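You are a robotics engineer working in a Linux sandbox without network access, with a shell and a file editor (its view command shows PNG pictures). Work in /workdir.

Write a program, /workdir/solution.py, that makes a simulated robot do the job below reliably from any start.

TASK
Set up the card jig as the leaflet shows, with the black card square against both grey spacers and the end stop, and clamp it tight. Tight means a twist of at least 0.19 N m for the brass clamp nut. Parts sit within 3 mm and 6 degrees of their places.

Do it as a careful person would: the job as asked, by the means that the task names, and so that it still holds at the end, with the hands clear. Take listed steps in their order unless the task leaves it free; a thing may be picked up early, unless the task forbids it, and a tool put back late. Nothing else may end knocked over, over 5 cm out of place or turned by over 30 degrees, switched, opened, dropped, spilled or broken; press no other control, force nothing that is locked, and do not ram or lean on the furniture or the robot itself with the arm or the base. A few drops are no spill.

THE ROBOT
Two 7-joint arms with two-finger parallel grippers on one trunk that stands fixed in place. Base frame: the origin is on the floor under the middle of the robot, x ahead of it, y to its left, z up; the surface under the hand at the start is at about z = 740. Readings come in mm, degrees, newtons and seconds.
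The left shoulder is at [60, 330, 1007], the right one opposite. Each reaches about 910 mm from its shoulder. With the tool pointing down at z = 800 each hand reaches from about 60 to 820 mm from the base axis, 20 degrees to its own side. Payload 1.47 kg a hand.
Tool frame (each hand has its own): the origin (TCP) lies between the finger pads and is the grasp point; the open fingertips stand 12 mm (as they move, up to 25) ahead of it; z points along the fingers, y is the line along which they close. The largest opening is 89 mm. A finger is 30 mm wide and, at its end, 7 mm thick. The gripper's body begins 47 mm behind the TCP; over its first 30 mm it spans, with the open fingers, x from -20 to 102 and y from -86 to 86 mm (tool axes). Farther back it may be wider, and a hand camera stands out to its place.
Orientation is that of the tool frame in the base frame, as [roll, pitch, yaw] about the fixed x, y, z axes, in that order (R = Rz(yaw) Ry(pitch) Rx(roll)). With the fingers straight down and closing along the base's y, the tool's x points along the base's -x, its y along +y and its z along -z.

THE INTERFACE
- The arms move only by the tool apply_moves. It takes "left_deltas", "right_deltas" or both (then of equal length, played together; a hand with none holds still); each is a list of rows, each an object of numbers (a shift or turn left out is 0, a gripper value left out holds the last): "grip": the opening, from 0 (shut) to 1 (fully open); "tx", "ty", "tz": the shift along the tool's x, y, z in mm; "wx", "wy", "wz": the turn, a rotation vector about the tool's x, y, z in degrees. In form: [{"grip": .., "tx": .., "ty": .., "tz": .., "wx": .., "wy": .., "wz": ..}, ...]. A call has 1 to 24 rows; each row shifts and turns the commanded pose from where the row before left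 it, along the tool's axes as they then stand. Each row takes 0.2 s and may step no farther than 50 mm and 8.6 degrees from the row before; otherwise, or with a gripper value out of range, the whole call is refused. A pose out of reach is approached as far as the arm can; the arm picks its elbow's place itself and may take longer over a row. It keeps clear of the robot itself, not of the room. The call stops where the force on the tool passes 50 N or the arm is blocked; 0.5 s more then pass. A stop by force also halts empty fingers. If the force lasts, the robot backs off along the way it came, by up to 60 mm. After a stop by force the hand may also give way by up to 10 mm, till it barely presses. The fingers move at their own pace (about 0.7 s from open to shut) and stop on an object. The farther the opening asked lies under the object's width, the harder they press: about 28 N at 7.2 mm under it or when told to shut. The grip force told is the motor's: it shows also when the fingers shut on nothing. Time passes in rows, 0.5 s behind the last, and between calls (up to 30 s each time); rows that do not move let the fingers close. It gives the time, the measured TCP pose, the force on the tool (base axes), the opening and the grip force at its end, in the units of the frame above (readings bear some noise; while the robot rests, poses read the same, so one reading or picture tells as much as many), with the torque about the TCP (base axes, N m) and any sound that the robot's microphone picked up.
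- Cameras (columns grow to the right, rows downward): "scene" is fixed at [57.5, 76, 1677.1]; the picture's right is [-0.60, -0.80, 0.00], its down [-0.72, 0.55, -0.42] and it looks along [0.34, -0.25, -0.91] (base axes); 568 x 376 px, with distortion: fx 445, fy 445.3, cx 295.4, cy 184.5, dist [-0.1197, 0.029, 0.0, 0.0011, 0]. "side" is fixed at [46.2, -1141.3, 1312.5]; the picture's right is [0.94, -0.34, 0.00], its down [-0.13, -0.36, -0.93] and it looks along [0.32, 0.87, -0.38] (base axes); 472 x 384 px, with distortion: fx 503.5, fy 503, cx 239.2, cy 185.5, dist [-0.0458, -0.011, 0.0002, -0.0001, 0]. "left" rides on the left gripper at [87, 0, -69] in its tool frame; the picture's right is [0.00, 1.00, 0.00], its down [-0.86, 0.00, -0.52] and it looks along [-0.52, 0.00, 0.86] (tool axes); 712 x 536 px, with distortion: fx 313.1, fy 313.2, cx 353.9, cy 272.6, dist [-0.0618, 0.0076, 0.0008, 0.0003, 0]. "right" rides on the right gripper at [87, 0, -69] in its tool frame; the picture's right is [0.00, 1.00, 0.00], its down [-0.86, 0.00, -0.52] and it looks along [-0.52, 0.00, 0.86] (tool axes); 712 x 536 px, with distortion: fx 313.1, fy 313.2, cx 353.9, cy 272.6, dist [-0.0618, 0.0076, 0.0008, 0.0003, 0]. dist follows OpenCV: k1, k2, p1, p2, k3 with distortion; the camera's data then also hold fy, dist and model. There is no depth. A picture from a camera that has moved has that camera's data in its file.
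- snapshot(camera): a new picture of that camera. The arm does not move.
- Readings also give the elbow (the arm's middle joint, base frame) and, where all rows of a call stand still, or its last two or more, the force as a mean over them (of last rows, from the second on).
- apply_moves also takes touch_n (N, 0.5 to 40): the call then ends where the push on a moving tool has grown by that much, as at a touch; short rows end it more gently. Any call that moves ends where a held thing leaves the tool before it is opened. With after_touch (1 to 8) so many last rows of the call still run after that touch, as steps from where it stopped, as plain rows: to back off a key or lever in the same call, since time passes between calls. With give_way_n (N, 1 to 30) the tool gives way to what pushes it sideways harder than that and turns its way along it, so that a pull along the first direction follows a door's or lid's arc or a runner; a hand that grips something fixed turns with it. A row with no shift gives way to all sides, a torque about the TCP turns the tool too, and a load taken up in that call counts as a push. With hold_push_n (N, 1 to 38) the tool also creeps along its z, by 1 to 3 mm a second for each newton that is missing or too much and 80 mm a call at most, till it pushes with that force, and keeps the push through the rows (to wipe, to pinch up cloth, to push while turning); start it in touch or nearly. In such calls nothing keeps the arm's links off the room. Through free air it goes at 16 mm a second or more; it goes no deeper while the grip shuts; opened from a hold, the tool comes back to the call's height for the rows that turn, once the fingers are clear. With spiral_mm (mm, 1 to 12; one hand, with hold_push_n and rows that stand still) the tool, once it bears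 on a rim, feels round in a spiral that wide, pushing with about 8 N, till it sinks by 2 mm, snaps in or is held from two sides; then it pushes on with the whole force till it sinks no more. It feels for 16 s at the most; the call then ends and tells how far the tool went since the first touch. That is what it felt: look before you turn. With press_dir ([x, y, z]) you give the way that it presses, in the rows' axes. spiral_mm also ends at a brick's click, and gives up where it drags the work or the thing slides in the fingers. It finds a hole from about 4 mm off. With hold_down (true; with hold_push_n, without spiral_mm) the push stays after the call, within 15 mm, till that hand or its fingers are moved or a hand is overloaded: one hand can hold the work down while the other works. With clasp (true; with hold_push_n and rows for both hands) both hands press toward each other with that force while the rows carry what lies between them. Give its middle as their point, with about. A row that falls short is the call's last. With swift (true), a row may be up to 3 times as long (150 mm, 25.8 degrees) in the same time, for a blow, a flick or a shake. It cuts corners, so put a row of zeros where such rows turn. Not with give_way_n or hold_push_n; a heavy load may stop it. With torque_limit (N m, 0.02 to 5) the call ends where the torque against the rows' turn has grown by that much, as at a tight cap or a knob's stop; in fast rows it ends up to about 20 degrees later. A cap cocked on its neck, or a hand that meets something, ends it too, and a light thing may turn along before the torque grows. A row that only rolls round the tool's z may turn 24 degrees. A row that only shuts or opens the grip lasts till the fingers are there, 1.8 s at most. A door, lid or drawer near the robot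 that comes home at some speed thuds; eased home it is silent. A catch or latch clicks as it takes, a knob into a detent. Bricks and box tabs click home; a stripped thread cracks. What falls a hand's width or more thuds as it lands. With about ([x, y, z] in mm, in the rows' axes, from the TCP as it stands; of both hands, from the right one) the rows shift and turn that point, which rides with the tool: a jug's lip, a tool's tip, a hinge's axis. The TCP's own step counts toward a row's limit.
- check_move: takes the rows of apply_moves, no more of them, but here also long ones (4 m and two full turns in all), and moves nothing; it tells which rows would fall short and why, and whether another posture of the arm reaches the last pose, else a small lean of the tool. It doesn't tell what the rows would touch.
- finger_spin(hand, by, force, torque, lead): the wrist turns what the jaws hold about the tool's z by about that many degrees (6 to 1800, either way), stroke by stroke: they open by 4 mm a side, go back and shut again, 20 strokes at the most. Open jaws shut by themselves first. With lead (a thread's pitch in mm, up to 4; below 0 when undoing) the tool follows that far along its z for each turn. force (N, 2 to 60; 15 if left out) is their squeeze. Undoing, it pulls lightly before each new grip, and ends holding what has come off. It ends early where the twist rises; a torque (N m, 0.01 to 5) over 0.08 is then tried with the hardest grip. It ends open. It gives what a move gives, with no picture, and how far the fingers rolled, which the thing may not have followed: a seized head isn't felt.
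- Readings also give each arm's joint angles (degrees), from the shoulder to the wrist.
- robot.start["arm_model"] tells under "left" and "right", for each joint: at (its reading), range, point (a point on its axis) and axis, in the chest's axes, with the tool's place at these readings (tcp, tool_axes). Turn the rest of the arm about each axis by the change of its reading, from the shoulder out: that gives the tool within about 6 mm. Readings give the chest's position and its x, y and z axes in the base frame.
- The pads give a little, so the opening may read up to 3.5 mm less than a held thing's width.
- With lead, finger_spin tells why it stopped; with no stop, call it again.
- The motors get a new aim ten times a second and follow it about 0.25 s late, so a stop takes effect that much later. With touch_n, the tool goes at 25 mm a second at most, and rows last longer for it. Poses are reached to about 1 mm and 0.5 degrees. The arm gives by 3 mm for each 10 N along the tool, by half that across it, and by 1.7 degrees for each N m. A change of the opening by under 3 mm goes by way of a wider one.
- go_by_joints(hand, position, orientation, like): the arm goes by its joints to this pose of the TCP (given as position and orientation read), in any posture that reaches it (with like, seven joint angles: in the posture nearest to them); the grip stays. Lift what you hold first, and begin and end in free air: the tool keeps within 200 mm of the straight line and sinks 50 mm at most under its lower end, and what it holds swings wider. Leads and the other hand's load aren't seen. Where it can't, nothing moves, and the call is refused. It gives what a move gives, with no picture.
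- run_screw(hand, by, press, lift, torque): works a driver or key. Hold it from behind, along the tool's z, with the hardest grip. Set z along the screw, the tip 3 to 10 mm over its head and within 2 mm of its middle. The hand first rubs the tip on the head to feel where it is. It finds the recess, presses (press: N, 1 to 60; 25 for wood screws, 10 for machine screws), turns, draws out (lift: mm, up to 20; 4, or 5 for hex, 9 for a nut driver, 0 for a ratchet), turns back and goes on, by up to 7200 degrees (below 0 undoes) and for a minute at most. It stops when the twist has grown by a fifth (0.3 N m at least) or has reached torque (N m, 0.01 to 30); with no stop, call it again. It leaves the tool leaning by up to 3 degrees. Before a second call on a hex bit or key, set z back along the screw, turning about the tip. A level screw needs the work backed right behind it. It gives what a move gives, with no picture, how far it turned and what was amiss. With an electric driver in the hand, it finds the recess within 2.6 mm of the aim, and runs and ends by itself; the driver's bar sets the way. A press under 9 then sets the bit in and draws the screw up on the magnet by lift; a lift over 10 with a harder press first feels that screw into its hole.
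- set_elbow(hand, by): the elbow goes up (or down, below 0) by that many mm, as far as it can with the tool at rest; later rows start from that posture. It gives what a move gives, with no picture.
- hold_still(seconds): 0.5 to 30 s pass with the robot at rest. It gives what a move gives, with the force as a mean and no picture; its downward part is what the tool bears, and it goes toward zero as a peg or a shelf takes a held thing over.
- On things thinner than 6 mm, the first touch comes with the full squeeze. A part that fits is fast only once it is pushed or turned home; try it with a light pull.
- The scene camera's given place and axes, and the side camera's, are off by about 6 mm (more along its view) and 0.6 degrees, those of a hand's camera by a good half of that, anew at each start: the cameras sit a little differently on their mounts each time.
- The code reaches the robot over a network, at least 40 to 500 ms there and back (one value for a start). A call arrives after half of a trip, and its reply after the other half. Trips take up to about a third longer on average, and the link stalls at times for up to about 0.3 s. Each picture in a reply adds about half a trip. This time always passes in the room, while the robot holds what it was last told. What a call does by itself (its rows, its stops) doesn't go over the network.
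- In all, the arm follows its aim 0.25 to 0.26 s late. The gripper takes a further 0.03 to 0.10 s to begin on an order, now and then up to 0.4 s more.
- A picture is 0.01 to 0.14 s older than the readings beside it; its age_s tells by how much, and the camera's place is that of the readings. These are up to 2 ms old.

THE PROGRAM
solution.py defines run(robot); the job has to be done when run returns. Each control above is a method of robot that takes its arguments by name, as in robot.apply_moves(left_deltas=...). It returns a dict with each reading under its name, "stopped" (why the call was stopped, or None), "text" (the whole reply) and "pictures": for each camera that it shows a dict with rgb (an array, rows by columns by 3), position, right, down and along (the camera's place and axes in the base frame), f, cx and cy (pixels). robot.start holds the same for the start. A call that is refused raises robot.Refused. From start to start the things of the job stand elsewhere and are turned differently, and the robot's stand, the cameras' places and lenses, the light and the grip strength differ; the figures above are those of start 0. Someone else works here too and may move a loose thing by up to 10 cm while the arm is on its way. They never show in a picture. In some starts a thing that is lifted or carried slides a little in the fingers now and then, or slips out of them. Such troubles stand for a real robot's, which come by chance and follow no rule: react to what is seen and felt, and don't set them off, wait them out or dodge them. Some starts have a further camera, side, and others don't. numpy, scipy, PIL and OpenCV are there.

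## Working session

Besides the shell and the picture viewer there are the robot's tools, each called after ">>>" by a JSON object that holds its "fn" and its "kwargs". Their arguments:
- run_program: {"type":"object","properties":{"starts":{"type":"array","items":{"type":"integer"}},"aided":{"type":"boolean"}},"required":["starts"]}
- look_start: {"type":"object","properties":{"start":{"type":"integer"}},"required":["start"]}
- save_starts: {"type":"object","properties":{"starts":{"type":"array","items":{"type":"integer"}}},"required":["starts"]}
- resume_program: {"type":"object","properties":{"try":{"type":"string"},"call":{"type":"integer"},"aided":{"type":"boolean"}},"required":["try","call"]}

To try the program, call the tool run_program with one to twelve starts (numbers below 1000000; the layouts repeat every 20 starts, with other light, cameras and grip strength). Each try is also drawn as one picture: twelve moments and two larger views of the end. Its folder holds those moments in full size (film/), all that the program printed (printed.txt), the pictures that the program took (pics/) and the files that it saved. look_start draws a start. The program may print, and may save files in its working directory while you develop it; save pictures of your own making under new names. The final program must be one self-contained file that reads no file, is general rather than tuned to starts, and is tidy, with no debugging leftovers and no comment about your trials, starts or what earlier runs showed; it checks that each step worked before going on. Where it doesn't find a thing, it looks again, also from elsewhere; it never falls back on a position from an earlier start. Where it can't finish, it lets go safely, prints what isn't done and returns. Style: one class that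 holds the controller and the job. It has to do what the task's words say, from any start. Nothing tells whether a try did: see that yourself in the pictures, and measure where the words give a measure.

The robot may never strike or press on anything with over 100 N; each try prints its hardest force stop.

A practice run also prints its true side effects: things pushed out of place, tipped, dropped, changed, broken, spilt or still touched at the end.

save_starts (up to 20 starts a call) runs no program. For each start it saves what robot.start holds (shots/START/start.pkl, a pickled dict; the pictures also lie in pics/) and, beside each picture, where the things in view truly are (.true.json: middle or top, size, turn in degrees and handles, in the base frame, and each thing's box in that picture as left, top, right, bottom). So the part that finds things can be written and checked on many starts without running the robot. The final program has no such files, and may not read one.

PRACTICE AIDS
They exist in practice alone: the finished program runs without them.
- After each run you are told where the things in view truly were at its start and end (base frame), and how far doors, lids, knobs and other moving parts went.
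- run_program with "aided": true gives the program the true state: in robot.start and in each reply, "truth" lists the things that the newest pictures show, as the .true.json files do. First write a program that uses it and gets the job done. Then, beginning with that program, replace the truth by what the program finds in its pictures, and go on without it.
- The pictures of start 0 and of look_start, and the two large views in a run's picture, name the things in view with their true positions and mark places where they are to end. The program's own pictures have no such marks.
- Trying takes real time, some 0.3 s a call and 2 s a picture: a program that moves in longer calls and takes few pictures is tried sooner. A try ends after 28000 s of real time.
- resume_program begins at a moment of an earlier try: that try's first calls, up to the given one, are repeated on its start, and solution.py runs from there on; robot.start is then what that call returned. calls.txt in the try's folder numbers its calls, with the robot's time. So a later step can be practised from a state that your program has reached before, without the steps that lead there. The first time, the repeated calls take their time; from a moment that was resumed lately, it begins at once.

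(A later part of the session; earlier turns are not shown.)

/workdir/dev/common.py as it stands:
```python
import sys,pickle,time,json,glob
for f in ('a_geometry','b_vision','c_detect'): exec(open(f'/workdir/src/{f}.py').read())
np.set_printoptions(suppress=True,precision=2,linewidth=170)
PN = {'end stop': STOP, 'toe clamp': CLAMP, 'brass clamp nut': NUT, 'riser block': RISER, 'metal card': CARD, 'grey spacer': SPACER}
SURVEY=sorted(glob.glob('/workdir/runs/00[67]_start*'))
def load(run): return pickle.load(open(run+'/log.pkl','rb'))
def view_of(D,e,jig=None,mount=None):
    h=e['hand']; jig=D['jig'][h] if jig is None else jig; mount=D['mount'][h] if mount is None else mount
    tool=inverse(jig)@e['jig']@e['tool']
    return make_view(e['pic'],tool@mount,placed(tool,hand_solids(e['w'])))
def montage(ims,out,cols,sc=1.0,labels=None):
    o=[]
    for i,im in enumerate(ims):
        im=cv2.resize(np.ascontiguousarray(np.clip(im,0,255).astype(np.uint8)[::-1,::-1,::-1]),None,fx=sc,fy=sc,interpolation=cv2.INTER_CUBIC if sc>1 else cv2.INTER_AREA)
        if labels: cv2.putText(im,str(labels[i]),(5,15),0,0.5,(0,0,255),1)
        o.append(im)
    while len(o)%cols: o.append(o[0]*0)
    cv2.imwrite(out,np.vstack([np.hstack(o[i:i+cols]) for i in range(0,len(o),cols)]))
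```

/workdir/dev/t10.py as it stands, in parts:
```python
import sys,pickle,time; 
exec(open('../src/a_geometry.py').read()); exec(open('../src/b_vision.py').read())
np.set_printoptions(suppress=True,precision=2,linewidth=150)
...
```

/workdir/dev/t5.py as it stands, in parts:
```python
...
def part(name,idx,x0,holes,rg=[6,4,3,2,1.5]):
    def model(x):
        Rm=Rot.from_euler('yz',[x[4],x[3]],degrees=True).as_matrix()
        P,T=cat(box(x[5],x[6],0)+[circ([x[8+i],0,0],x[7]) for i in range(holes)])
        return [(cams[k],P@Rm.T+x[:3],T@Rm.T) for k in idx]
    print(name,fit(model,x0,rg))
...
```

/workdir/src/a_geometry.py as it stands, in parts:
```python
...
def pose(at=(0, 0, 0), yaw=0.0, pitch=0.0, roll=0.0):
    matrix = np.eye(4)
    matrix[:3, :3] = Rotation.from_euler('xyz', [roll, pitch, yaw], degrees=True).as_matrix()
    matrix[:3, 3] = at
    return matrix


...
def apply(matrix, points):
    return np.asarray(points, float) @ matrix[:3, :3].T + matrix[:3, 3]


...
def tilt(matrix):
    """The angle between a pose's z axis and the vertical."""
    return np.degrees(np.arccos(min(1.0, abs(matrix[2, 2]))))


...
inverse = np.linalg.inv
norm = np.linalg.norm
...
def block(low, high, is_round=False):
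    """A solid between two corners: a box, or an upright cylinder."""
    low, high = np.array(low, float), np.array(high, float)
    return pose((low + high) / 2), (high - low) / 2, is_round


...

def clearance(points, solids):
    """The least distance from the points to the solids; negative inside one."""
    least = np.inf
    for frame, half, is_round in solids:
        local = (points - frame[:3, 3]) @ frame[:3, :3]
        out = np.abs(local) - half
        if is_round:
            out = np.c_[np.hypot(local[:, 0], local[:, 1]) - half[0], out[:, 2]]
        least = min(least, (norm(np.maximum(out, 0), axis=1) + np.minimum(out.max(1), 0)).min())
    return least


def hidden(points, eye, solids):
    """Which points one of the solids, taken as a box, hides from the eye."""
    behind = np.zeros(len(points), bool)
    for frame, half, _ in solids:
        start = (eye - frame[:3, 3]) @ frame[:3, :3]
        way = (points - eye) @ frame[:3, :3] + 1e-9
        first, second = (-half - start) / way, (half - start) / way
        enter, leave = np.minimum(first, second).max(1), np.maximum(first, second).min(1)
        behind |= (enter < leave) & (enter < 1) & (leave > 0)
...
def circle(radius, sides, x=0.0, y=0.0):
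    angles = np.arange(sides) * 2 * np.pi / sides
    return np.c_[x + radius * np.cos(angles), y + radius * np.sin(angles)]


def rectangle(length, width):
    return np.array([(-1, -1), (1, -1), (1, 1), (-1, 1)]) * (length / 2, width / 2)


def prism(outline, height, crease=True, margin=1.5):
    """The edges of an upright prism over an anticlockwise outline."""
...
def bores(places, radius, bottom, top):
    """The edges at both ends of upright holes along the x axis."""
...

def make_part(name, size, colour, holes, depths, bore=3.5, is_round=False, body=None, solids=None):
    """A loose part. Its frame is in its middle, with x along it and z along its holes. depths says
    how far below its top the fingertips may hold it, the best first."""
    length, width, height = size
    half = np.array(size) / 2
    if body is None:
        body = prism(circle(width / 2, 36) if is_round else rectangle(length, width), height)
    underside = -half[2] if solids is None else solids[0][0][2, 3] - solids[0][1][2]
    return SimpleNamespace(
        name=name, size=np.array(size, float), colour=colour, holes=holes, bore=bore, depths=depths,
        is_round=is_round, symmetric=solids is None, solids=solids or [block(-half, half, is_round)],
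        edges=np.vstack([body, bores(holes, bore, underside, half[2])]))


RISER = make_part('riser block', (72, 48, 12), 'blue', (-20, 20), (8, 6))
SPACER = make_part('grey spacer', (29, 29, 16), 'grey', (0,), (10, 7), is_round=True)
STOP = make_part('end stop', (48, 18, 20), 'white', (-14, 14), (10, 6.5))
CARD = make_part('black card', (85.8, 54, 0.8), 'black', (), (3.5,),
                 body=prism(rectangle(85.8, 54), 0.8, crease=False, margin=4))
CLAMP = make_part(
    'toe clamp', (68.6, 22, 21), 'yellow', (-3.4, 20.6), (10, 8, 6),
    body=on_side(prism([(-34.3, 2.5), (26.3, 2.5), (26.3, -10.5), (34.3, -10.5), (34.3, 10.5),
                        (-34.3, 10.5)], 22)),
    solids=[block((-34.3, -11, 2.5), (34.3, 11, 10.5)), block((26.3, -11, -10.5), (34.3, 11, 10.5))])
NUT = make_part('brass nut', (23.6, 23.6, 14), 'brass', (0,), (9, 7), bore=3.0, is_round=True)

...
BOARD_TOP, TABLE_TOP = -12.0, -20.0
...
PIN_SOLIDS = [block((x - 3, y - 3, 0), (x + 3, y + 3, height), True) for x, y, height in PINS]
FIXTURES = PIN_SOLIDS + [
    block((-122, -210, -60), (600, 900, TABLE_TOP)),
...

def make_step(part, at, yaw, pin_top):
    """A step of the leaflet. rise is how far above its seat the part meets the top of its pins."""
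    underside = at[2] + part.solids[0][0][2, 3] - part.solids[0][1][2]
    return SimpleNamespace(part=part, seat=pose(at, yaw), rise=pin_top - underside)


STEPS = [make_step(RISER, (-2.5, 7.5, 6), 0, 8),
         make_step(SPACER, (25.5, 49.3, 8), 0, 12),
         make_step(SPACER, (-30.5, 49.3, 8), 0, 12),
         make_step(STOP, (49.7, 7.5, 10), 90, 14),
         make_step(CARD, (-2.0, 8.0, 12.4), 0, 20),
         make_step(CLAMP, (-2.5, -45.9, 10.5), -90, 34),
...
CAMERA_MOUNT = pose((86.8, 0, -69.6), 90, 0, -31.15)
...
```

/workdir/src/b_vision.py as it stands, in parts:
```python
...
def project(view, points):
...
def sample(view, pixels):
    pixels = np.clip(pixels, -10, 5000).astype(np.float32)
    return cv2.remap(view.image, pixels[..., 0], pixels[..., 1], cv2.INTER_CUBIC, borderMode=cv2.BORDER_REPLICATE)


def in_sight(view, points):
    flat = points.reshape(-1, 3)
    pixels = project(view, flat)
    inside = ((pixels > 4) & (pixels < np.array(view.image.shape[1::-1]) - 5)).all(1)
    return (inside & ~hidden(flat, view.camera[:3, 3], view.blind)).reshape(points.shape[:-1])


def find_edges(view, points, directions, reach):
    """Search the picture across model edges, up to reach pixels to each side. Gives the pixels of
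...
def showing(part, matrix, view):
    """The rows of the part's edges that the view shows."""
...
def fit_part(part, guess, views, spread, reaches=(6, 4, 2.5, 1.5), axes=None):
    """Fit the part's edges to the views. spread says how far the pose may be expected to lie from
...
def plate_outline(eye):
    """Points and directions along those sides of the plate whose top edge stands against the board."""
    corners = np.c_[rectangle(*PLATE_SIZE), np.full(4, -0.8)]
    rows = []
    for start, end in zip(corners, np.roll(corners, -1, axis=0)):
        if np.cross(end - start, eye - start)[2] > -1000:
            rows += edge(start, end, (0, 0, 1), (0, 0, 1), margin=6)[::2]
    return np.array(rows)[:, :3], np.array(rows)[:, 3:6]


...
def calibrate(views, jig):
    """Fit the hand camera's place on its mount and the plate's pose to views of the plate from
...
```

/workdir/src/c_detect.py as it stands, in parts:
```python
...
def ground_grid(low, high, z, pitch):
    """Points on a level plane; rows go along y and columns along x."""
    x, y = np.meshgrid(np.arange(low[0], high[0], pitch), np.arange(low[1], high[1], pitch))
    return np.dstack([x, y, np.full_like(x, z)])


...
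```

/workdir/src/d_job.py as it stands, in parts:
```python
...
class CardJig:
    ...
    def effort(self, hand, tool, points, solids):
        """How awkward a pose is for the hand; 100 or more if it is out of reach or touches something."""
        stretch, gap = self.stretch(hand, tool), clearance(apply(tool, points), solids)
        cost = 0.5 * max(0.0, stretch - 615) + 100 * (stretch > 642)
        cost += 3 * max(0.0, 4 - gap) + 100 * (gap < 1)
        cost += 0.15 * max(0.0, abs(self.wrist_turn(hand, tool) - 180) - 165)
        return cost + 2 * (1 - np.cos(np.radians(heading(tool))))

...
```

View /workdir/dev/a.png

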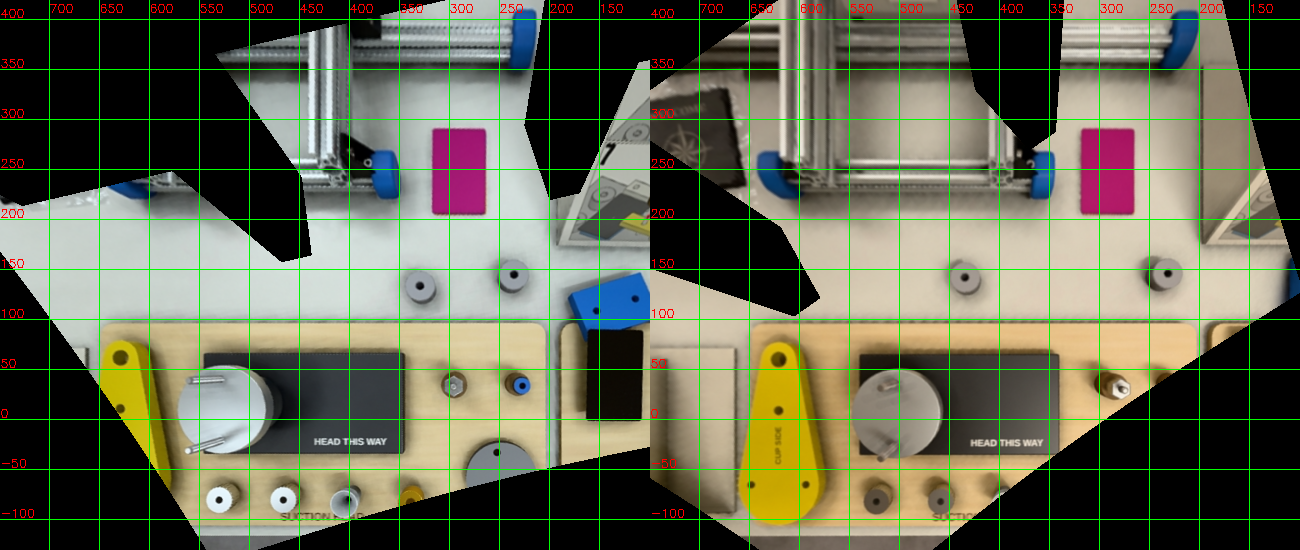

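```bash
cd /workdir; python - <<'EOF'
s=open('src/a_geometry.py').read()
s=s.replace('''def make_part(name, size, colour, holes, depths, bore=3.5, is_round=False, body=None, solids=None):
    """A loose part. Its frame is in its middle, with x along it and z along its holes. depths says
    how far below its top the fingertips may hold it, the best first."""''','''def make_part(name, size, colour, holes, depths, rests, bore=3.5, is_round=False, body=None, solids=None):
    """A loose part. Its frame is in its middle, with x along it and z along its holes. depths says
    how far below its top the fingertips may hold it, the best first. rests lists the ways it can
    lie on a level surface, each as the height of its middle, its pitch and its roll."""''')
s=s.replace('''        is_round=is_round, symmetric''','''        rests=[pose((0, 0, z), 0, pitch, roll) for z, pitch, roll in rests],
        is_round=is_round, symmetric''')
s=s.replace("(-20, 20), (8, 6))","(-20, 20), (8, 6), [(6, 0, 0)])")
s=s.replace("(0,), (10, 7), is_round=True)","(0,), (10, 7), [(8, 0, 0), (14.5, 0, 90)], is_round=True)")
s=s.replace("(-14, 14), (10, 6.5))","(-14, 14), (10, 6.5), [(10, 0, 0), (9, 0, 90), (24, 90, 0)])")
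s=s.replace("(), (3.5,),\n","(), (3.5,), [(0.4, 0, 0)],\n")
s=s.replace("(-3.4, 20.6), (10, 8, 6),\n","(-3.4, 20.6), (10, 8, 6),\n    [(5, -12, 0), (11, 0, 90), (11, 0, -90), (10.5, 0, 180)],\n")
s=s.replace("(0,), (9, 7), bore=3.0","(0,), (9, 7), [(7, 0, 0), (11.8, 0, 90)], bore=3.0")
a=s.index('FIXTURES = PIN_SOLIDS'); b=s.index('def make_step')
s=s[:a]+'''CARD_REST = block((9, 128, -60), (73, 164, -0.2))
SURFACES = [block((-122, -210, -60), (600, 900, TABLE_TOP)),
            block((-107.5, -199, -60), (92.5, 191, BOARD_TOP)),
            block((-107.5, 206, -60), (92.5, 646, BOARD_TOP)),      # the neighbouring board
            block((-67.5, -82.5, -60), (67.5, 82.5, 0)),
            CARD_REST]
CLAMP_RESTS = [block((39, -131, -60), (56, -121, 1)), block((39, -165, -60), (56, -155, 1))]
NEIGHBOURS = [block((20, 224, -60), (44, 248, 21), True),           # the other kit's two fittings,
              block((20, 284, -60), (44, 308, 33), True),
              block((-35, 343, -60), (65, 540, -4)),                # its stand,
              block((-33, 445, -60), (53, 531, 67), True),
              block((-92, 215, -60), (-58, 640, 11)),               # its row of parts
              block((215, 340, -60), (600, 900, 110))]              # and the engraver
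FIXTURES = PIN_SOLIDS + SURFACES + CLAMP_RESTS + NEIGHBOURS


'''+s[b:]
s=s.replace('''def clearance(points, solids):
    """The least distance from the points to the solids; negative inside one."""
    least = np.inf
    for frame, half, is_round in solids:
        local = (points - frame[:3, 3]) @ frame[:3, :3]
        out = np.abs(local) - half
        if is_round:
            out = np.c_[np.hypot(local[:, 0], local[:, 1]) - half[0], out[:, 2]]
        least = min(least, (norm(np.maximum(out, 0), axis=1) + np.minimum(out.max(1), 0)).min())
    return least
''','''def clearance(points, solids):
    """The distance from each point to the nearest solid; negative inside one."""
    least = np.full(len(points), np.inf)
    for frame, half, is_round in solids:
        local = (points - frame[:3, 3]) @ frame[:3, :3]
        out = np.abs(local) - half
        if is_round:
            out = np.c_[np.hypot(local[:, 0], local[:, 1]) - half[0], out[:, 2]]
        least = np.minimum(least, norm(np.maximum(out, 0), axis=1) + np.minimum(out.max(1), 0))
    return least


def floor_under(points, solids):
    """The height of the highest of the level solids over or under each point."""
    height = np.full(len(points), -np.inf)
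    for frame, half, _ in solids:
        over = (np.abs((points[:, :2] - frame[:2, 3]) @ frame[:2, :2]) < half[:2]).all(1)
        height[over] = np.maximum(height[over], frame[2, 3] + half[2])
    return height
''')
open('src/a_geometry.py','w').write(s)
s=open('src/b_vision.py').read()
s=s.replace("np.full(4, -0.8)]","np.full(4, -0.2)]")
open('src/b_vision.py','w').write(s)
s=open('src/d_job.py').read()
s=s.replace("clearance(apply(tool, points), solids)\n","clearance(apply(tool, points), solids).min()\n")
open('src/d_job.py','w').write(s)
EOF
cat > dev/t14.py <<'EOF'
exec(open('/workdir/dev/common.py').read())
# colour statistics of the parts' top faces, against white = table / plate
def true_pose(part, t):
    if part is CLAMP: return pose(t['centre'], t['yaw'], -t['tilt'] if t['tilt'] < 45 else 0, 90 if t['tilt'] > 45 else 0)
    return pose(t['centre'], t['yaw'] + (90 if part in (RISER, CARD) else 0))
S={}
for r in SURVEY:
    D=load(r)
    for e in D['log']:
        v=view_of(D,e); J=D['jig'][e['hand']]
        g=ground_grid((-100,-200),(135,600),0,4.0).reshape(-1,3); g[:,2]=floor_under(g,SURFACES)
        g=g[in_sight(v,g)]; c=sample(v,project(v,g)[None])[0]
        wood=np.median(c[g[:,2]==BOARD_TOP],0); tb=c[(g[:,2]==TABLE_TOP)&(g[:,0]>95)]
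        if len(tb)<30: print('no table',r[-2:]); continue
        white=np.percentile(tb,70,axis=0)
        S.setdefault('wood',[]).append(wood/white); S.setdefault('white',[]).append(white)
        w2=wood/np.array([0.985,0.83,0.615])
        S.setdefault('table',[]).append(white/w2)
        if (g[:,2]==0).sum()>30: S.setdefault('plate',[]).append(np.median(c[g[:,2]==0],0)/w2)
        for t in e['truth']:
            p=PN.get(t['name'])
            if p is None or t['centre'][2]<744 or t['tilt']>45: continue
            m=inverse(J)@true_pose(p,t)
            pts=apply(m,np.c_[circle(7,12),np.full(12,p.size[2]/2)])
            if in_sight(v,pts).all(): S.setdefault(p.name,[]).append(np.median(sample(v,project(v,pts)[None])[0],0)/w2)
for k,a in S.items():
    a=np.array(a); s=a.mean(1); f=np.c_[s,(a[:,0]-a[:,2])/(s+.15),(a[:,1]-(a[:,0]+a[:,2])/2)/(s+.15)]
    print(k.ljust(12),len(a),'rgb',np.median(a,0),'| lum',np.percentile(f[:,0],[0,5,50,95,100]),'warm',np.percentile(f[:,1],[0,5,50,95,100]),'green',np.percentile(f[:,2],[0,5,50,95,100]))
EOF
python dev/t14.py
```

```text
wood         200 rgb [0.94 0.84 0.68] | lum [0.33 0.7  0.82 0.94 1.03] warm [0.01 0.17 0.26 0.32 0.33] green [-0.03  0.01  0.03  0.06  0.08]
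white        200 rgb [216.41 206.75 190.01] | lum [149.2  166.07 203.96 233.38 254.7 ] warm [-0.02  0.    0.14  0.27  0.36] green [-0.05 -0.01  0.01  0.05  0.08]
table        200 rgb [1.05 0.98 0.9 ] | lum [0.78 0.86 0.98 1.14 2.44] warm [0.05 0.07 0.13 0.22 0.41] green [-0.04 -0.02  0.01  0.03  0.07]
plate        172 rgb [0.77 0.73 0.7 ] | lum [0.53 0.64 0.74 0.87 1.07] warm [0.01 0.03 0.07 0.13 0.18] green [-0.02 -0.01 -0.    0.02  0.03]
riser block  115 rgb [0.14 0.5  0.86] | lum [0.32 0.42 0.5  0.59 0.95] warm [-1.33 -1.27 -1.08 -0.79 -0.53] green [-0.08 -0.07 -0.03  0.02  0.08]
end stop     102 rgb [1.08 1.01 0.92] | lum [0.8  0.92 1.01 1.11 1.12] warm [0.09 0.11 0.14 0.2  0.21] green [-0.01  0.    0.01  0.03  0.05]
grey spacer  177 rgb [0.83 0.79 0.76] | lum [0.5  0.61 0.8  0.93 1.98] warm [-0.01  0.02  0.07  0.15  0.36] green [-0.05 -0.04 -0.02  0.01  0.05]
black card   122 rgb [0.09 0.06 0.02] | lum [0.03 0.03 0.06 0.51 0.86] warm [0.04 0.11 0.34 0.43 0.52] green [-0.07 -0.04  0.01  0.05  0.08]
brass nut    105 rgb [0.86 0.62 0.09] | lum [0.33 0.36 0.52 0.96 1.04] warm [0.13 0.3  1.15 1.26 1.27] green [-0.    0.04  0.22  0.26  0.27]
toe clamp    93 rgb [1.03 0.86 0.09] | lum [0.5  0.54 0.67 0.75 0.79] warm [0.95 1.01 1.16 1.28 1.3 ] green [0.3  0.31 0.38 0.43 0.44]
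```

```bash
cd /workdir; cat >> src/c_detect.py <<'EOF'


def find_white(view):
    """The colour that white takes in this camera, judged by the wood round the plate."""
    points = ground_grid((-100, -190), (85, 185), BOARD_TOP, 4.0).reshape(-1, 3)
    points = points[(floor_under(points, SURFACES) == BOARD_TOP) & in_sight(view, points)]
    return np.median(sample(view, project(view, points)[None])[0], axis=0) / (0.94, 0.84, 0.68)


def has_colour(colours, name):
    """Which of the colours, given as shares of white, go by this name."""
    red, green, blue = np.moveaxis(colours, -1, 0)
    light = colours.mean(-1)
    warm, greenish = (red - blue) / (light + 0.15), (green - (red + blue) / 2) / (light + 0.15)
    plain = (np.abs(warm + 0.02) < 0.15) & (np.abs(greenish) < 0.1)
    return {'blue': warm < -0.5,
            'yellow': (warm > 0.5) & (greenish > 0.2),
            'brass': (warm > 0.05) & (greenish > -0.02) & (light > 0.15),
            'black': light < 0.4,
            'white': plain & (light > 0.6),
            'grey': plain & (light > 0.3)}[name]


def make_map(view, white, low, high):
    """The view as seen from straight above, with the direction of its edges as doubled angles."""
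    grid = ground_grid(low, high, MAP_LEVEL, MAP_PITCH)
    seen = in_sight(view, grid)
    colours = (sample(view, project(view, grid)) / white).astype(np.float32)
    tones = np.sqrt(np.maximum(colours, 0) + 0.02)
    tones = 2 * tones - tones.mean(-1, keepdims=True)
    slope = cv2.Sobel(tones, -1, 1, 0) + 1j * cv2.Sobel(tones, -1, 0, 1)
    doubled = -(slope ** 2).sum(-1)
    doubled = doubled / (np.abs(doubled) + 0.1) * seen
    field = cv2.GaussianBlur(doubled.real, (0, 0), 1) + 1j * cv2.GaussianBlur(doubled.imag, (0, 0), 1)
    return SimpleNamespace(view=view, white=white, grid=grid, seen=seen, colours=colours,
                           field=field.astype(np.complex64))


MAP_LEVEL, MAP_PITCH = -4.0, 1.5


def edge_match(chart, part, matrix, places):
    """How well the map's edges follow the part's, with the part's pose shifted to each place."""
    edges = part.edges[::2]
    points, eye = apply(matrix, edges[:, :3]), chart.view.camera[:3, 3]
    along, one, other = (edges[:, i:i + 3] @ matrix[:3, :3].T for i in (3, 6, 9))
    one, other = ((eye - places) @ normal.T > (points * normal).sum(1) for normal in (one, other))
    shown = (one != other) | (one & (edges[:, 12] > 0))
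    slant = (((places[:, 0] - eye[0]) + 1j * (places[:, 1] - eye[1])) / (eye[2] - places[:, 2]))[:, None]
    flat = (places[:, :2] - chart.grid[0, 0, :2]) @ (1, 1j) + slant[:, 0] * (places[:, 2] - MAP_LEVEL)
    scale = (eye[2] - MAP_LEVEL) / (eye[2] - places[:, 2:] - points[:, 2])
    flat = (flat[:, None] + scale * (points[:, :2] @ (1, 1j) + slant * points[:, 2])) / MAP_PITCH
    along = along[:, :2] @ (1, 1j) + slant * along[:, 2]
    rows = np.clip(flat.imag + 0.5, 0, chart.field.shape[0] - 1).astype(int)
    columns = np.clip(flat.real + 0.5, 0, chart.field.shape[1] - 1).astype(int)
    length = np.abs(along) + 1e-6
    agreement = (chart.field[rows, columns] * along.conj() ** 2).real / length
    return (agreement * shown).sum(1) / (length * shown).sum(1)


def colour_share(part, matrix, view, white):
    """The share of the part's body that has the right colour in the view."""
    frame, half, _ = part.solids[0]
    inside = np.array(list(product((-0.6, -0.3, 0.3, 0.6), repeat=3))) * half
    points = apply(matrix @ frame, inside)
    points = points[in_sight(view, points)]
    if len(points) < 30:
        return 0.0
    return has_colour(sample(view, project(view, points)[None])[0] / white, part.colour).mean()


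def spot(part, chart, floors, taken):
    """Find the parts of this kind that lie on the floors, but not inside the taken solids."""
    window = (int(part.size[1] / MAP_PITCH) | 1,) * 2
    coloured = cv2.blur((has_colour(chart.colours, part.colour) & chart.seen).astype(np.float32), window)
    busy = cv2.blur(np.abs(chart.field), (int(1.2 * part.size[0] / MAP_PITCH) | 1,) * 2)
    places = chart.grid[::2, ::2][((coloured > 0.4) & (busy > 0.08))[::2, ::2]]
    eye = chart.view.camera[:3, 3]
    places[:, 2] = floor_under(places, floors)
    places = places[np.isfinite(places[:, 2])]
    places[:, :2] += (eye[:2] - places[:, :2]) * (places[:, 2:] + part.size[2] / 2 - MAP_LEVEL) / (eye[2] - MAP_LEVEL)
    places = places[clearance(places + (0, 0, part.size[2] / 2), taken) > 2]
    if not len(places):
        return []
    guesses = []
    for rest in part.rests:
        yaws = [0] if part.is_round and tilt(rest) < 1 else range(0, 180 if part.symmetric else 360, 10)
        scores = np.array([edge_match(chart, part, pose(yaw=yaw) @ rest, places) for yaw in yaws])
        best = scores.max(0)
        for _ in range(4):
            top = best.argmax()
            if best[top] > 0.2:
                guesses.append((best[top], pose(places[top], yaws[scores[:, top].argmax()]) @ rest))
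            best[norm(places - places[top], axis=1) < 12] = 0
    fits = []
    for score, guess in guesses:
        slack = 2 if part.is_round else 6
        matrix, support = fit_part(part, guess, [chart.view], (4, 4, 3, slack, slack, 6))
        fits.append((support, colour_share(part, matrix, chart.view, chart.white), score, matrix))
    return fits
EOF
cat > dev/t15.py <<'EOF'
exec(open('/workdir/dev/common.py').read())
def true_pose(part, t):
    if part is CLAMP: return pose(t['centre'], t['yaw'], -t['tilt'] if t['tilt'] < 45 else 0, 90 if t['tilt'] > 45 else 0)
    return pose(t['centre'], t['yaw'] + (90 if part in (RISER, CARD) else 0))
rows=[]
for r in SURVEY[int(sys.argv[1])::int(sys.argv[2])]:
    D=load(r); W={}
    T={(t['name'],tuple(t['centre'])):t for e in D['log'] for t in e['truth'] if t['name'] in PN and t['centre'][2]>744}
    taken=FIXTURES+D['leaflet']
    taken=PIN_SOLIDS+CLAMP_RESTS+NEIGHBOURS+D['leaflet']
    for i,e in enumerate(D['log']):
        v=view_of(D,e); h=e['hand']; J=D['jig'][h]
        if h not in W: W[h]=find_white(v)
        t0=time.time()
        chart=make_map(v,W[h],(-150,-240),(260,600)); tt=[time.time()-t0]
        for p in (RISER,SPACER,STOP,CARD,CLAMP,NUT):
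            t0=time.time(); fits=spot(p,chart,SURFACES,taken); tt.append(time.time()-t0)
            tr=[inverse(J)@true_pose(p,t) for (n,c),t in T.items() if PN[n] is p]
            vis=[in_sight(v,apply(m,p.edges[:,:3])).mean() for m in tr]
            for sup,col,sc,m in fits:
                d=[norm(m[:3,3]-q[:3,3]) for q in tr]; k=int(np.argmin(d))
                ang=np.degrees(np.arccos(min(1,abs(m[:3,2]@tr[k][:3,2])))); ax=0 if p.is_round else np.degrees(np.arccos(min(1,(abs if p.symmetric else float)(m[:3,0]@tr[k][:3,0]))))
                rows.append(dict(run=r[-2:],i=i,part=p.name,sup=sup,col=col,sc=sc,d=d[k],k=k,ang=ang,ax=ax,m=m,dist=norm(v.camera[:3,3]-m[:3,3])))
            for k,q in enumerate(tr): rows.append(dict(run=r[-2:],i=i,part=p.name,k=k,vis=vis[k],q=q,dist=norm(v.camera[:3,3]-q[:3,3])))
        if i==0: print(r[-2:],np.array(tt),flush=True)
pickle.dump(rows,open(f'/workdir/dev/rows{sys.argv[1]}.pkl','wb'))
EOF
export OMP_NUM_THREADS=1 OPENBLAS_NUM_THREADS=1; (python dev/t15.py 0 2 & python dev/t15.py 1 2; wait)
```

```text
32 [0.23 0.29 2.59 5.52 0.27 0.26 2.57]
20 [0.24 0.28 2.77 6.07 0.27 0.71 2.97]
24 [0.22 0.21 2.57 4.41 0.25 0.78 2.16]
22 [0.22 0.17 2.49 4.55 0.23 0.85 2.24]
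26 [0.25 0.19 3.1  5.33 0.24 1.07 2.4 ]
25 [0.24 0.27 2.56 5.48 0.28 1.12 2.5 ]
34 [0.22 0.27 2.3  4.43 0.21 0.43 2.01]
31 [0.2  0.2  2.48 4.05 0.21 0.69 2.06]
Still running in the background as job /tmp/bash_jobs.1000/f6d86ef69a2c (pid 1975).
```

```bash
cd /workdir; cat > dev/t16.py <<'EOF'
import pickle,numpy as np
np.set_printoptions(suppress=True,precision=2,linewidth=170)
R=sum((pickle.load(open(f'/workdir/dev/rows{k}.pkl','rb')) for k in (0,1)),[])
F=[r for r in R if 'sup' in r]; T=[r for r in R if 'vis' in r]
for p in sorted({r['part'] for r in R}):
    good=[];miss=[]
    for t in T:
        if t['part']!=p or t['vis']<0.97 or t['dist']>360: continue
        c=[f for f in F if (f['run'],f['i'],f['part'],f['k'])==(t['run'],t['i'],p,t['k']) and f['d']<9 and f['ang']<20 and f['ax']<10]
        if c: b=max(c,key=lambda f:f['sup']); good.append((b['sup'],b['col'],b['sc'],b['d'],b['ang'],t['dist']))
        else: miss.append((t['run'],t['i'],round(t['dist'])))
    g=np.array(good); print(p,len(g),'miss',miss)
    for j,n in enumerate(('sup','col','sc','d','ang')): print('    ',n,np.percentile(g[:,j],[0,3,10,50,90,100]))
    bad=sorted([f for f in F if f['part']==p and not(f['d']<9 and f['ang']<20 and f['ax']<10) and f['col']>0.4],key=lambda f:-f['sup'])
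    for name,sel in (('far',[f for f in bad if f['d']>25]),('near',[f for f in bad if f['d']<=25])):
        for f in sel[:3]: print('     false',name,f['run'],f['i'],np.array([f['sup'],f['col'],f['sc'],f['d'],f['ang'],f['ax'],f['dist']]),f['m'][:3,3])
EOF
```

```text
(no output)
```

```bash
cd /workdir; python dev/t16.py
```

```text
black card 81 miss []
     sup [0.77 0.9  0.93 0.98 0.99 1.  ]
     col [0.5 0.5 0.5 1.  1.  1. ]
     sc [0.44 0.68 0.72 0.78 0.86 0.9 ]
     d [0.25 0.46 0.65 1.58 2.56 3.6 ]
     ang [0.1  0.14 0.23 0.67 2.2  6.49]
     false far 26 10 [  0.99   1.     0.73 251.51   1.86   1.39 479.54] [245.14 291.72 -19.23]
     false far 26 11 [  0.99   1.     0.74 249.87   2.18   3.33 468.98] [243.32 291.37 -19.68]
     false far 37 13 [  0.99   1.     0.58 253.62   0.81   0.71 422.42] [247.81 291.97 -18.45]
     false near 31 6 [  1.     1.     0.25  12.09   1.01   1.86 361.04] [ 40.28 133.53   0.09]
     false near 20 11 [  0.98   1.     0.37  14.68   4.91   6.55 258.13] [ 24.38 146.05  -0.47]
     false near 24 3 [  0.97   1.     0.27   8.75  13.23  15.65 268.21] [ 31.92 144.01   0.73]
brass nut 94 miss []
     sup [0.33 0.67 0.71 0.82 0.89 0.99]
     col [0.55 0.91 0.94 1.   1.   1.  ]
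     sc [0.43 0.48 0.54 0.64 0.71 0.77]
     d [0.44 1.1  1.57 3.01 4.5  6.68]
     ang [0.07 0.13 0.25 0.83 2.1  2.9 ]
     false far 37 1 [  0.9    0.68   0.57 111.23  89.62   0.   348.12] [ 118.29 -216.04   -9.99]
     false far 36 9 [  0.9    1.     0.54 210.05  87.79   0.   348.82] [  86.53 -146.83   -1.06]
     false far 37 11 [  0.88   1.     0.57 304.17  85.44   0.   245.42] [-21.05 154.6    0.27]
     false near 24 2 [  0.66   0.97   0.48   9.43  87.88   0.   248.94] [ -91.98 -126.54    0.21]
     false near 34 10 [  0.62   0.83   0.51  11.66  88.77   0.   261.54] [106.54 -48.68  -8.74]
     false near 32 5 [  0.61   0.97   0.48   7.88  89.07   0.   299.69] [130.08  39.49  -7.77]
end stop 81 miss [('24', 16, 326), ('26', 0, 284)]
     sup [0.78 0.83 0.88 0.96 1.   1.  ]
     col [0.36 0.54 0.59 0.77 0.91 0.98]
     sc [0.38 0.42 0.44 0.48 0.55 0.58]
     d [0.35 0.45 0.74 1.73 2.95 4.31]
     ang [0.15 0.25 0.35 0.84 3.91 8.27]
     false far 32 9 [  0.91   1.     0.38 175.39  79.93  45.33 262.86] [-117.17   44.88  -11.13]
     false far 34 1 [  0.89   0.85   0.45 154.15  84.04   5.6  173.75] [-117.11  -30.31  -10.71]
     false far 32 9 [  0.89   0.9    0.38 163.13  79.93  45.33 263.46] [-117.19   32.36  -11.11]
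     false near 36 12 [  0.92   0.9    0.45   0.68  89.56   3.4  263.  ] [ -11.65 -145.1    -3.97]
     false near 34 0 [  0.92   0.94   0.56   3.62  89.2    1.4  313.04] [ -11.57 -143.5    -0.52]
     false near 22 3 [  0.91   0.92   0.33   0.92  83.22   1.62 237.06] [   3.24 -149.37   -2.37]
grey spacer 115 miss []
     sup [0.36 0.7  0.77 0.84 0.95 0.98]
     col [0.38 0.54 0.73 0.95 1.   1.  ]
     sc [0.37 0.39 0.41 0.46 0.53 0.61]
     d [0.15 0.42 0.83 1.65 2.48 7.62]
     ang [0.06 0.21 0.39 0.81 1.5  2.7 ]
     false far 24 1 [  0.9    1.     0.57 430.27  85.11   0.   205.81] [-114.8  -132.05   -5.73]
     false far 24 1 [  0.85   1.     0.55 418.7   85.35   0.   196.34] [-114.74 -117.54   -5.07]
     false far 37 6 [  0.84   1.     0.61 336.3   86.62   0.   236.62] [-116.33   23.24   -5.76]
     false near 31 12 [  0.79   0.72   0.47  14.58  88.3    0.   331.41] [138.61 225.8   -3.97]
     false near 22 4 [  0.72   0.98   0.55  16.66  89.04   0.   483.3 ] [136.85 223.93  -5.44]
     false near 22 19 [  0.67   0.57   0.25  10.65   1.13   0.   247.01] [131.66 231.05 -11.76]
riser block 65 miss [('22', 5, 339)]
     sup [0.31 0.34 0.72 0.96 1.   1.  ]
     col [0.77 0.94 1.   1.   1.   1.  ]
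     sc [0.33 0.4  0.5  0.67 0.75 0.77]
     d [0.28 0.5  0.63 1.94 4.53 7.73]
     ang [ 0.06  0.11  0.23  1.06  9.57 10.08]
     false far 20 9 [  0.54   0.55   0.36  27.25   4.16   4.72 292.04] [-37.82 149.1   -7.42]
     false far 36 12 [  0.51   0.5    0.28  28.88   1.28   1.35 255.31] [ -6.97 143.24  -8.81]
     false far 37 16 [  0.5    0.72   0.3   25.44   3.65   0.71 180.99] [-36.81 149.13  -5.93]
     false near 36 8 [  0.86   1.     0.62   9.62   1.81   1.61 296.2 ] [-32.32 149.17 -12.32]
     false near 37 1 [  0.78   1.     0.24  16.88   3.17  88.34 216.24] [-52.1  161.8   -6.63]
     false near 20 12 [  0.66   1.     0.34  18.48   2.61  89.69 260.14] [-52.61 160.4   -5.7 ]
toe clamp 67 miss []
     sup [0.66 0.73 0.78 0.95 0.99 1.  ]
     col [0.91 0.97 0.98 1.   1.   1.  ]
     sc [0.4  0.48 0.53 0.61 0.68 0.72]
     d [0.23 0.56 0.73 1.92 5.08 8.59]
     ang [ 0.28  0.29  0.42  1.07  5.13 16.06]
     false far 24 14 [  0.84   1.     0.21 709.74  57.14  69.12 399.35] [ 16.9  593.98  -1.04]
     false far 24 0 [  0.78   1.     0.24  26.98  11.79  13.08 344.94] [ 136.3  -132.51  -10.03]
     false far 26 11 [  0.74   1.     0.22  25.92   0.79   0.48 276.42] [119.05 -88.41 -14.29]
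     false near 37 10 [  0.98   1.     0.23   9.7    0.39   3.31 311.2 ] [ 116.15 -157.39  -15.28]
     false near 24 1 [  0.86   1.     0.4   11.45   4.65   8.4  306.76] [ 145.07 -107.91   -9.15]
     false near 26 13 [  0.85   1.     0.45  10.6    1.35   1.72 247.33] [114.98 -60.68  -5.92]
```

```bash
cd /workdir; cat > dev/t17.py <<'EOF'
exec(open('/workdir/dev/common.py').read())
D=load('/workdir/runs/005_start1')
ims=[];lab=[]
def crop(v,m,p,half=26,n=330):
    c=project(v,m[:3,3]); d=norm(v.camera[:3,3]-m[:3,3]); r=half*313/d
    gx,gy=np.meshgrid(np.linspace(-r,r,n),np.linspace(-r,r,n))
    im=np.clip(sample(v,np.dstack([gx+c[0],gy+c[1]])),0,255).astype(np.uint8).copy()
    for q in project(v,apply(m,showing(p,m,v)[:,:3])):
        u=(q-c+r)/(2*r)*(n-1); cv2.circle(im,(int(u[0]+.5),int(u[1]+.5)),1,(255,0,0),-1)
    return im
for i,e in enumerate(D['log']):
    if e['by'][0] not in('take','measure_hold'): continue
    v=view_of(D,e); J=D['jig'][e['hand']]
    p=STEPS[e['nseated']].part
    if not p.is_round and p is not STOP: continue
    c=[apply(inverse(J),t['centre']) for t in e['truth'] if PN.get(t['name']) is p]
    tool=inverse(J)@e['jig']@e['tool']
    c=min(c,key=lambda q:norm(q-tool[:3,3])); yaw=[t['yaw'] for t in e['truth'] if PN.get(t['name']) is p][0]
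    m,s=fit_part(p,pose(c,yaw),[v],(2,2,2,.1,.1,2)); print(i,e['by'][0],p.name,m[:3,3]-c,round(s,2))
    ims.append(crop(v,m,p,26 if p.is_round else 34)); lab.append(f'{i} {e["by"][0]}')
montage(ims,'/workdir/dev/a.png',4,1,lab)
EOF
python dev/t17.py
```

```text
13 take grey spacer [-0.51  0.65 -0.7 ] 0.65
14 measure_hold grey spacer [0. 0. 0.] 0.0
17 take grey spacer [-1.02  0.24 -0.68] 0.68
18 measure_hold grey spacer [ 0.21 -1.12 -2.42] 0.56
21 take end stop [-0.34 -0.31 -0.42] 0.97
22 measure_hold end stop [-0.78  0.41 -0.63] 0.65
35 take brass nut [-1.12 -0.02  1.78] 0.87
36 measure_hold brass nut [-0.04 -1.19  1.79] 0.88
```

View /workdir/dev/a.png

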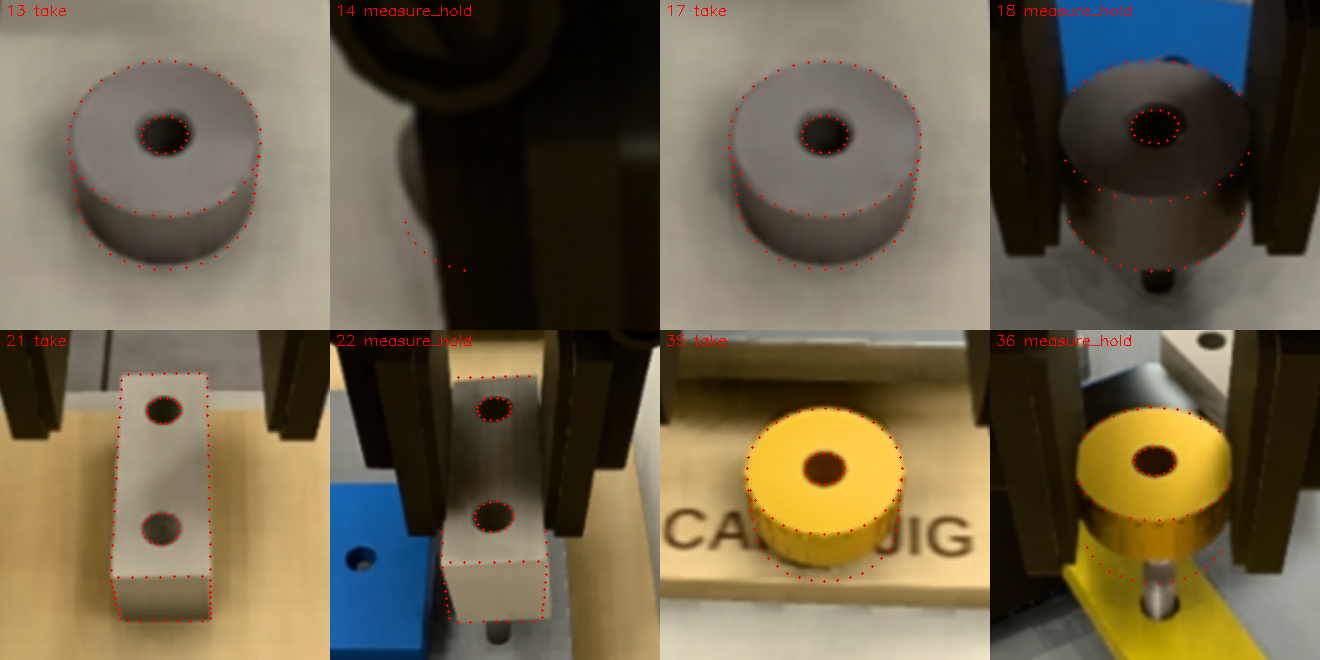

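```bash
cd /workdir; cat > dev/t18.py <<'EOF'
exec(open('/workdir/dev/common.py').read())
def true_pose(part, t):
    if part is CLAMP: return pose(t['centre'], t['yaw'], -t['tilt'] if t['tilt'] < 45 else 0, 90 if t['tilt'] > 45 else 0)
    return pose(t['centre'], t['yaw'] + (90 if part in (RISER, CARD) else 0))
def model(name,d):
    if name in('grey spacer','brass nut'):
        r,zt,zb,rb=d; e=prism(circle(r,36),zt-zb); e[:,2]+=(zt+zb)/2
        return np.vstack([e,bores((0,),rb,zb,zt)])
    l,w,zt,zb,rb,hx=d; e=prism(rectangle(l,w),zt-zb,margin=3); e=prism(rectangle(*INIT[name][:2]),INIT[name][2]-INIT[name][3],margin=3)
    e[:,0]*=l/INIT[name][0]; e[:,1]*=w/INIT[name][1]; e[:,2]=e[:,2]*(zt-zb)/(INIT[name][2]-INIT[name][3])+(zt+zb)/2
    return np.vstack([e,bores((-hx,hx),rb,zb,zt)])
INIT={'grey spacer':[14.4,8,-7.5,4],'brass nut':[11.8,7,-3.5,3],'end stop':[48,18,10,-10,3.5,14],'riser block':[72,48,6,-6,3.5,20]}
data={k:[] for k in INIT}
for r in SURVEY:
    D=load(r)
    T={(t['name'],tuple(t['centre'])):t for e in D['log'] for t in e['truth'] if t['name'] in PN and t['centre'][2]>744 and t['tilt']==0}
    for h in('right','left'):
        E=[e for e in D['log'] if e['hand']==h]; J=pose(np.round(D['jig'][h][:3,3]*[1,1,0])+[0,0,760])
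        c,pl,s=calibrate([view_of(D,e,J,CAMERA_MOUNT) for e in (E[:6] if h=='right' else E[:5]+E[-1:])],np.eye(4)); J=J@pl
        V=[view_of(D,e,J,CAMERA_MOUNT@c) for e in E]
        for t in T.values():
            p=PN[t['name']]
            if p.name not in INIT: continue
            g=inverse(J)@true_pose(p,t); g[2,3]=t['centre'][2]-760
            vs=[v for v in V if in_sight(v,apply(g,p.edges[:,:3])).all() and norm(v.camera[:3,3]-g[:3,3])<270]
            if len(vs)>=2: data[p.name].append((g,vs))
for name,L in data.items():
    out=[]
    for g,vs in L:
        x=np.r_[0,0,0,INIT[name]].astype(float)
        for reach in(3,2,1.5):
            m=g@pose((x[0],x[1],0),x[2]); E=model(name,x[3:]); M=[]
            for v in vs:
                P=SimpleNamespace(edges=np.c_[E,np.arange(len(E))],symmetric=True); e=showing(P,m,v)
                px,n,c=find_edges(v,apply(m,e[:,:3]),e[:,3:6]@m[:3,:3].T,reach); k=c>8; M.append((v,e[k,13].astype(int),px[k],n[k]))
            def f(x):
                m=g@pose((x[0],x[1],0),x[2]); E=apply(m,model(name,x[3:])[:,:3])
                return np.concatenate([((project(v,E[i])-px)*n).sum(1) for v,i,px,n in M]+[0.1*x[:3]])
            r=least_squares(f,x,loss='cauchy',f_scale=.4,max_nfev=8); x=r.x
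        out.append(np.r_[x[3:],np.median(abs(r.fun))])
    out=np.array(out); print(name,len(out),np.median(out,0),out.std(0),flush=True)
EOF
time python dev/t18.py
```

```text
Traceback (most recent call last):
  File "/workdir/dev/t18.py", line 39, in <module>
    r=least_squares(f,x,loss='cauchy',f_scale=.4,max_nfev=8); x=r.x
  File "/workdir/dev/t18.py", line 38, in f
    return np.concatenate([((project(v,E[i])-px)*n).sum(1) for v,i,px,n in M]+[0.1*x[:3]])
                                       ~^^^
IndexError: index 288 is out of bounds for axis 0 with size 284

real	0m14.132s
user	0m13.540s
sys	0m0.783s
```

```bash
cd /workdir; python - <<'EOF'
s=open('dev/t18.py').read()
s=s.replace("e=prism(circle(r,36),zt-zb); e[:,2]+=(zt+zb)/2","I=INIT[name]; e=prism(circle(I[0],36),I[1]-I[2]); e[:,:2]*=r/I[0]; e[:,2]=e[:,2]*(zt-zb)/(I[1]-I[2])+(zt+zb)/2")
s=s.replace("e=prism(rectangle(l,w),zt-zb,margin=3); ","")
s=s.replace("def model(name,d):","import functools\n_p=prism\n_c={}\ndef prism(o,h,**k):\n    key=(np.asarray(o).tobytes(),h)\n    if key not in _c: _c[key]=_p(o,h,**k)\n    return _c[key].copy()\ndef model(name,d):")
open('dev/t18.py','w').write(s)
EOF
time python dev/t18.py
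```

```text
grey spacer 19 [14.58  8.18 -6.14  3.87  0.19] [0.18 0.42 0.61 0.08 0.06]
brass nut 13 [12.09  7.58 -0.89  3.21  0.22] [0.16 0.6  0.67 0.15 0.05]
end stop 12 [47.79 17.83 10.16 -9.29  3.48 14.    0.19] [0.1  0.12 0.22 0.25 0.06 0.02 0.06]
riser block 2 [71.8  47.81  6.43 -4.7   3.44 20.05  0.12] [0.05 0.01 0.23 0.05 0.09 0.02 0.05]
real	0m32.892s
user	0m32.406s
sys	0m0.692s
```

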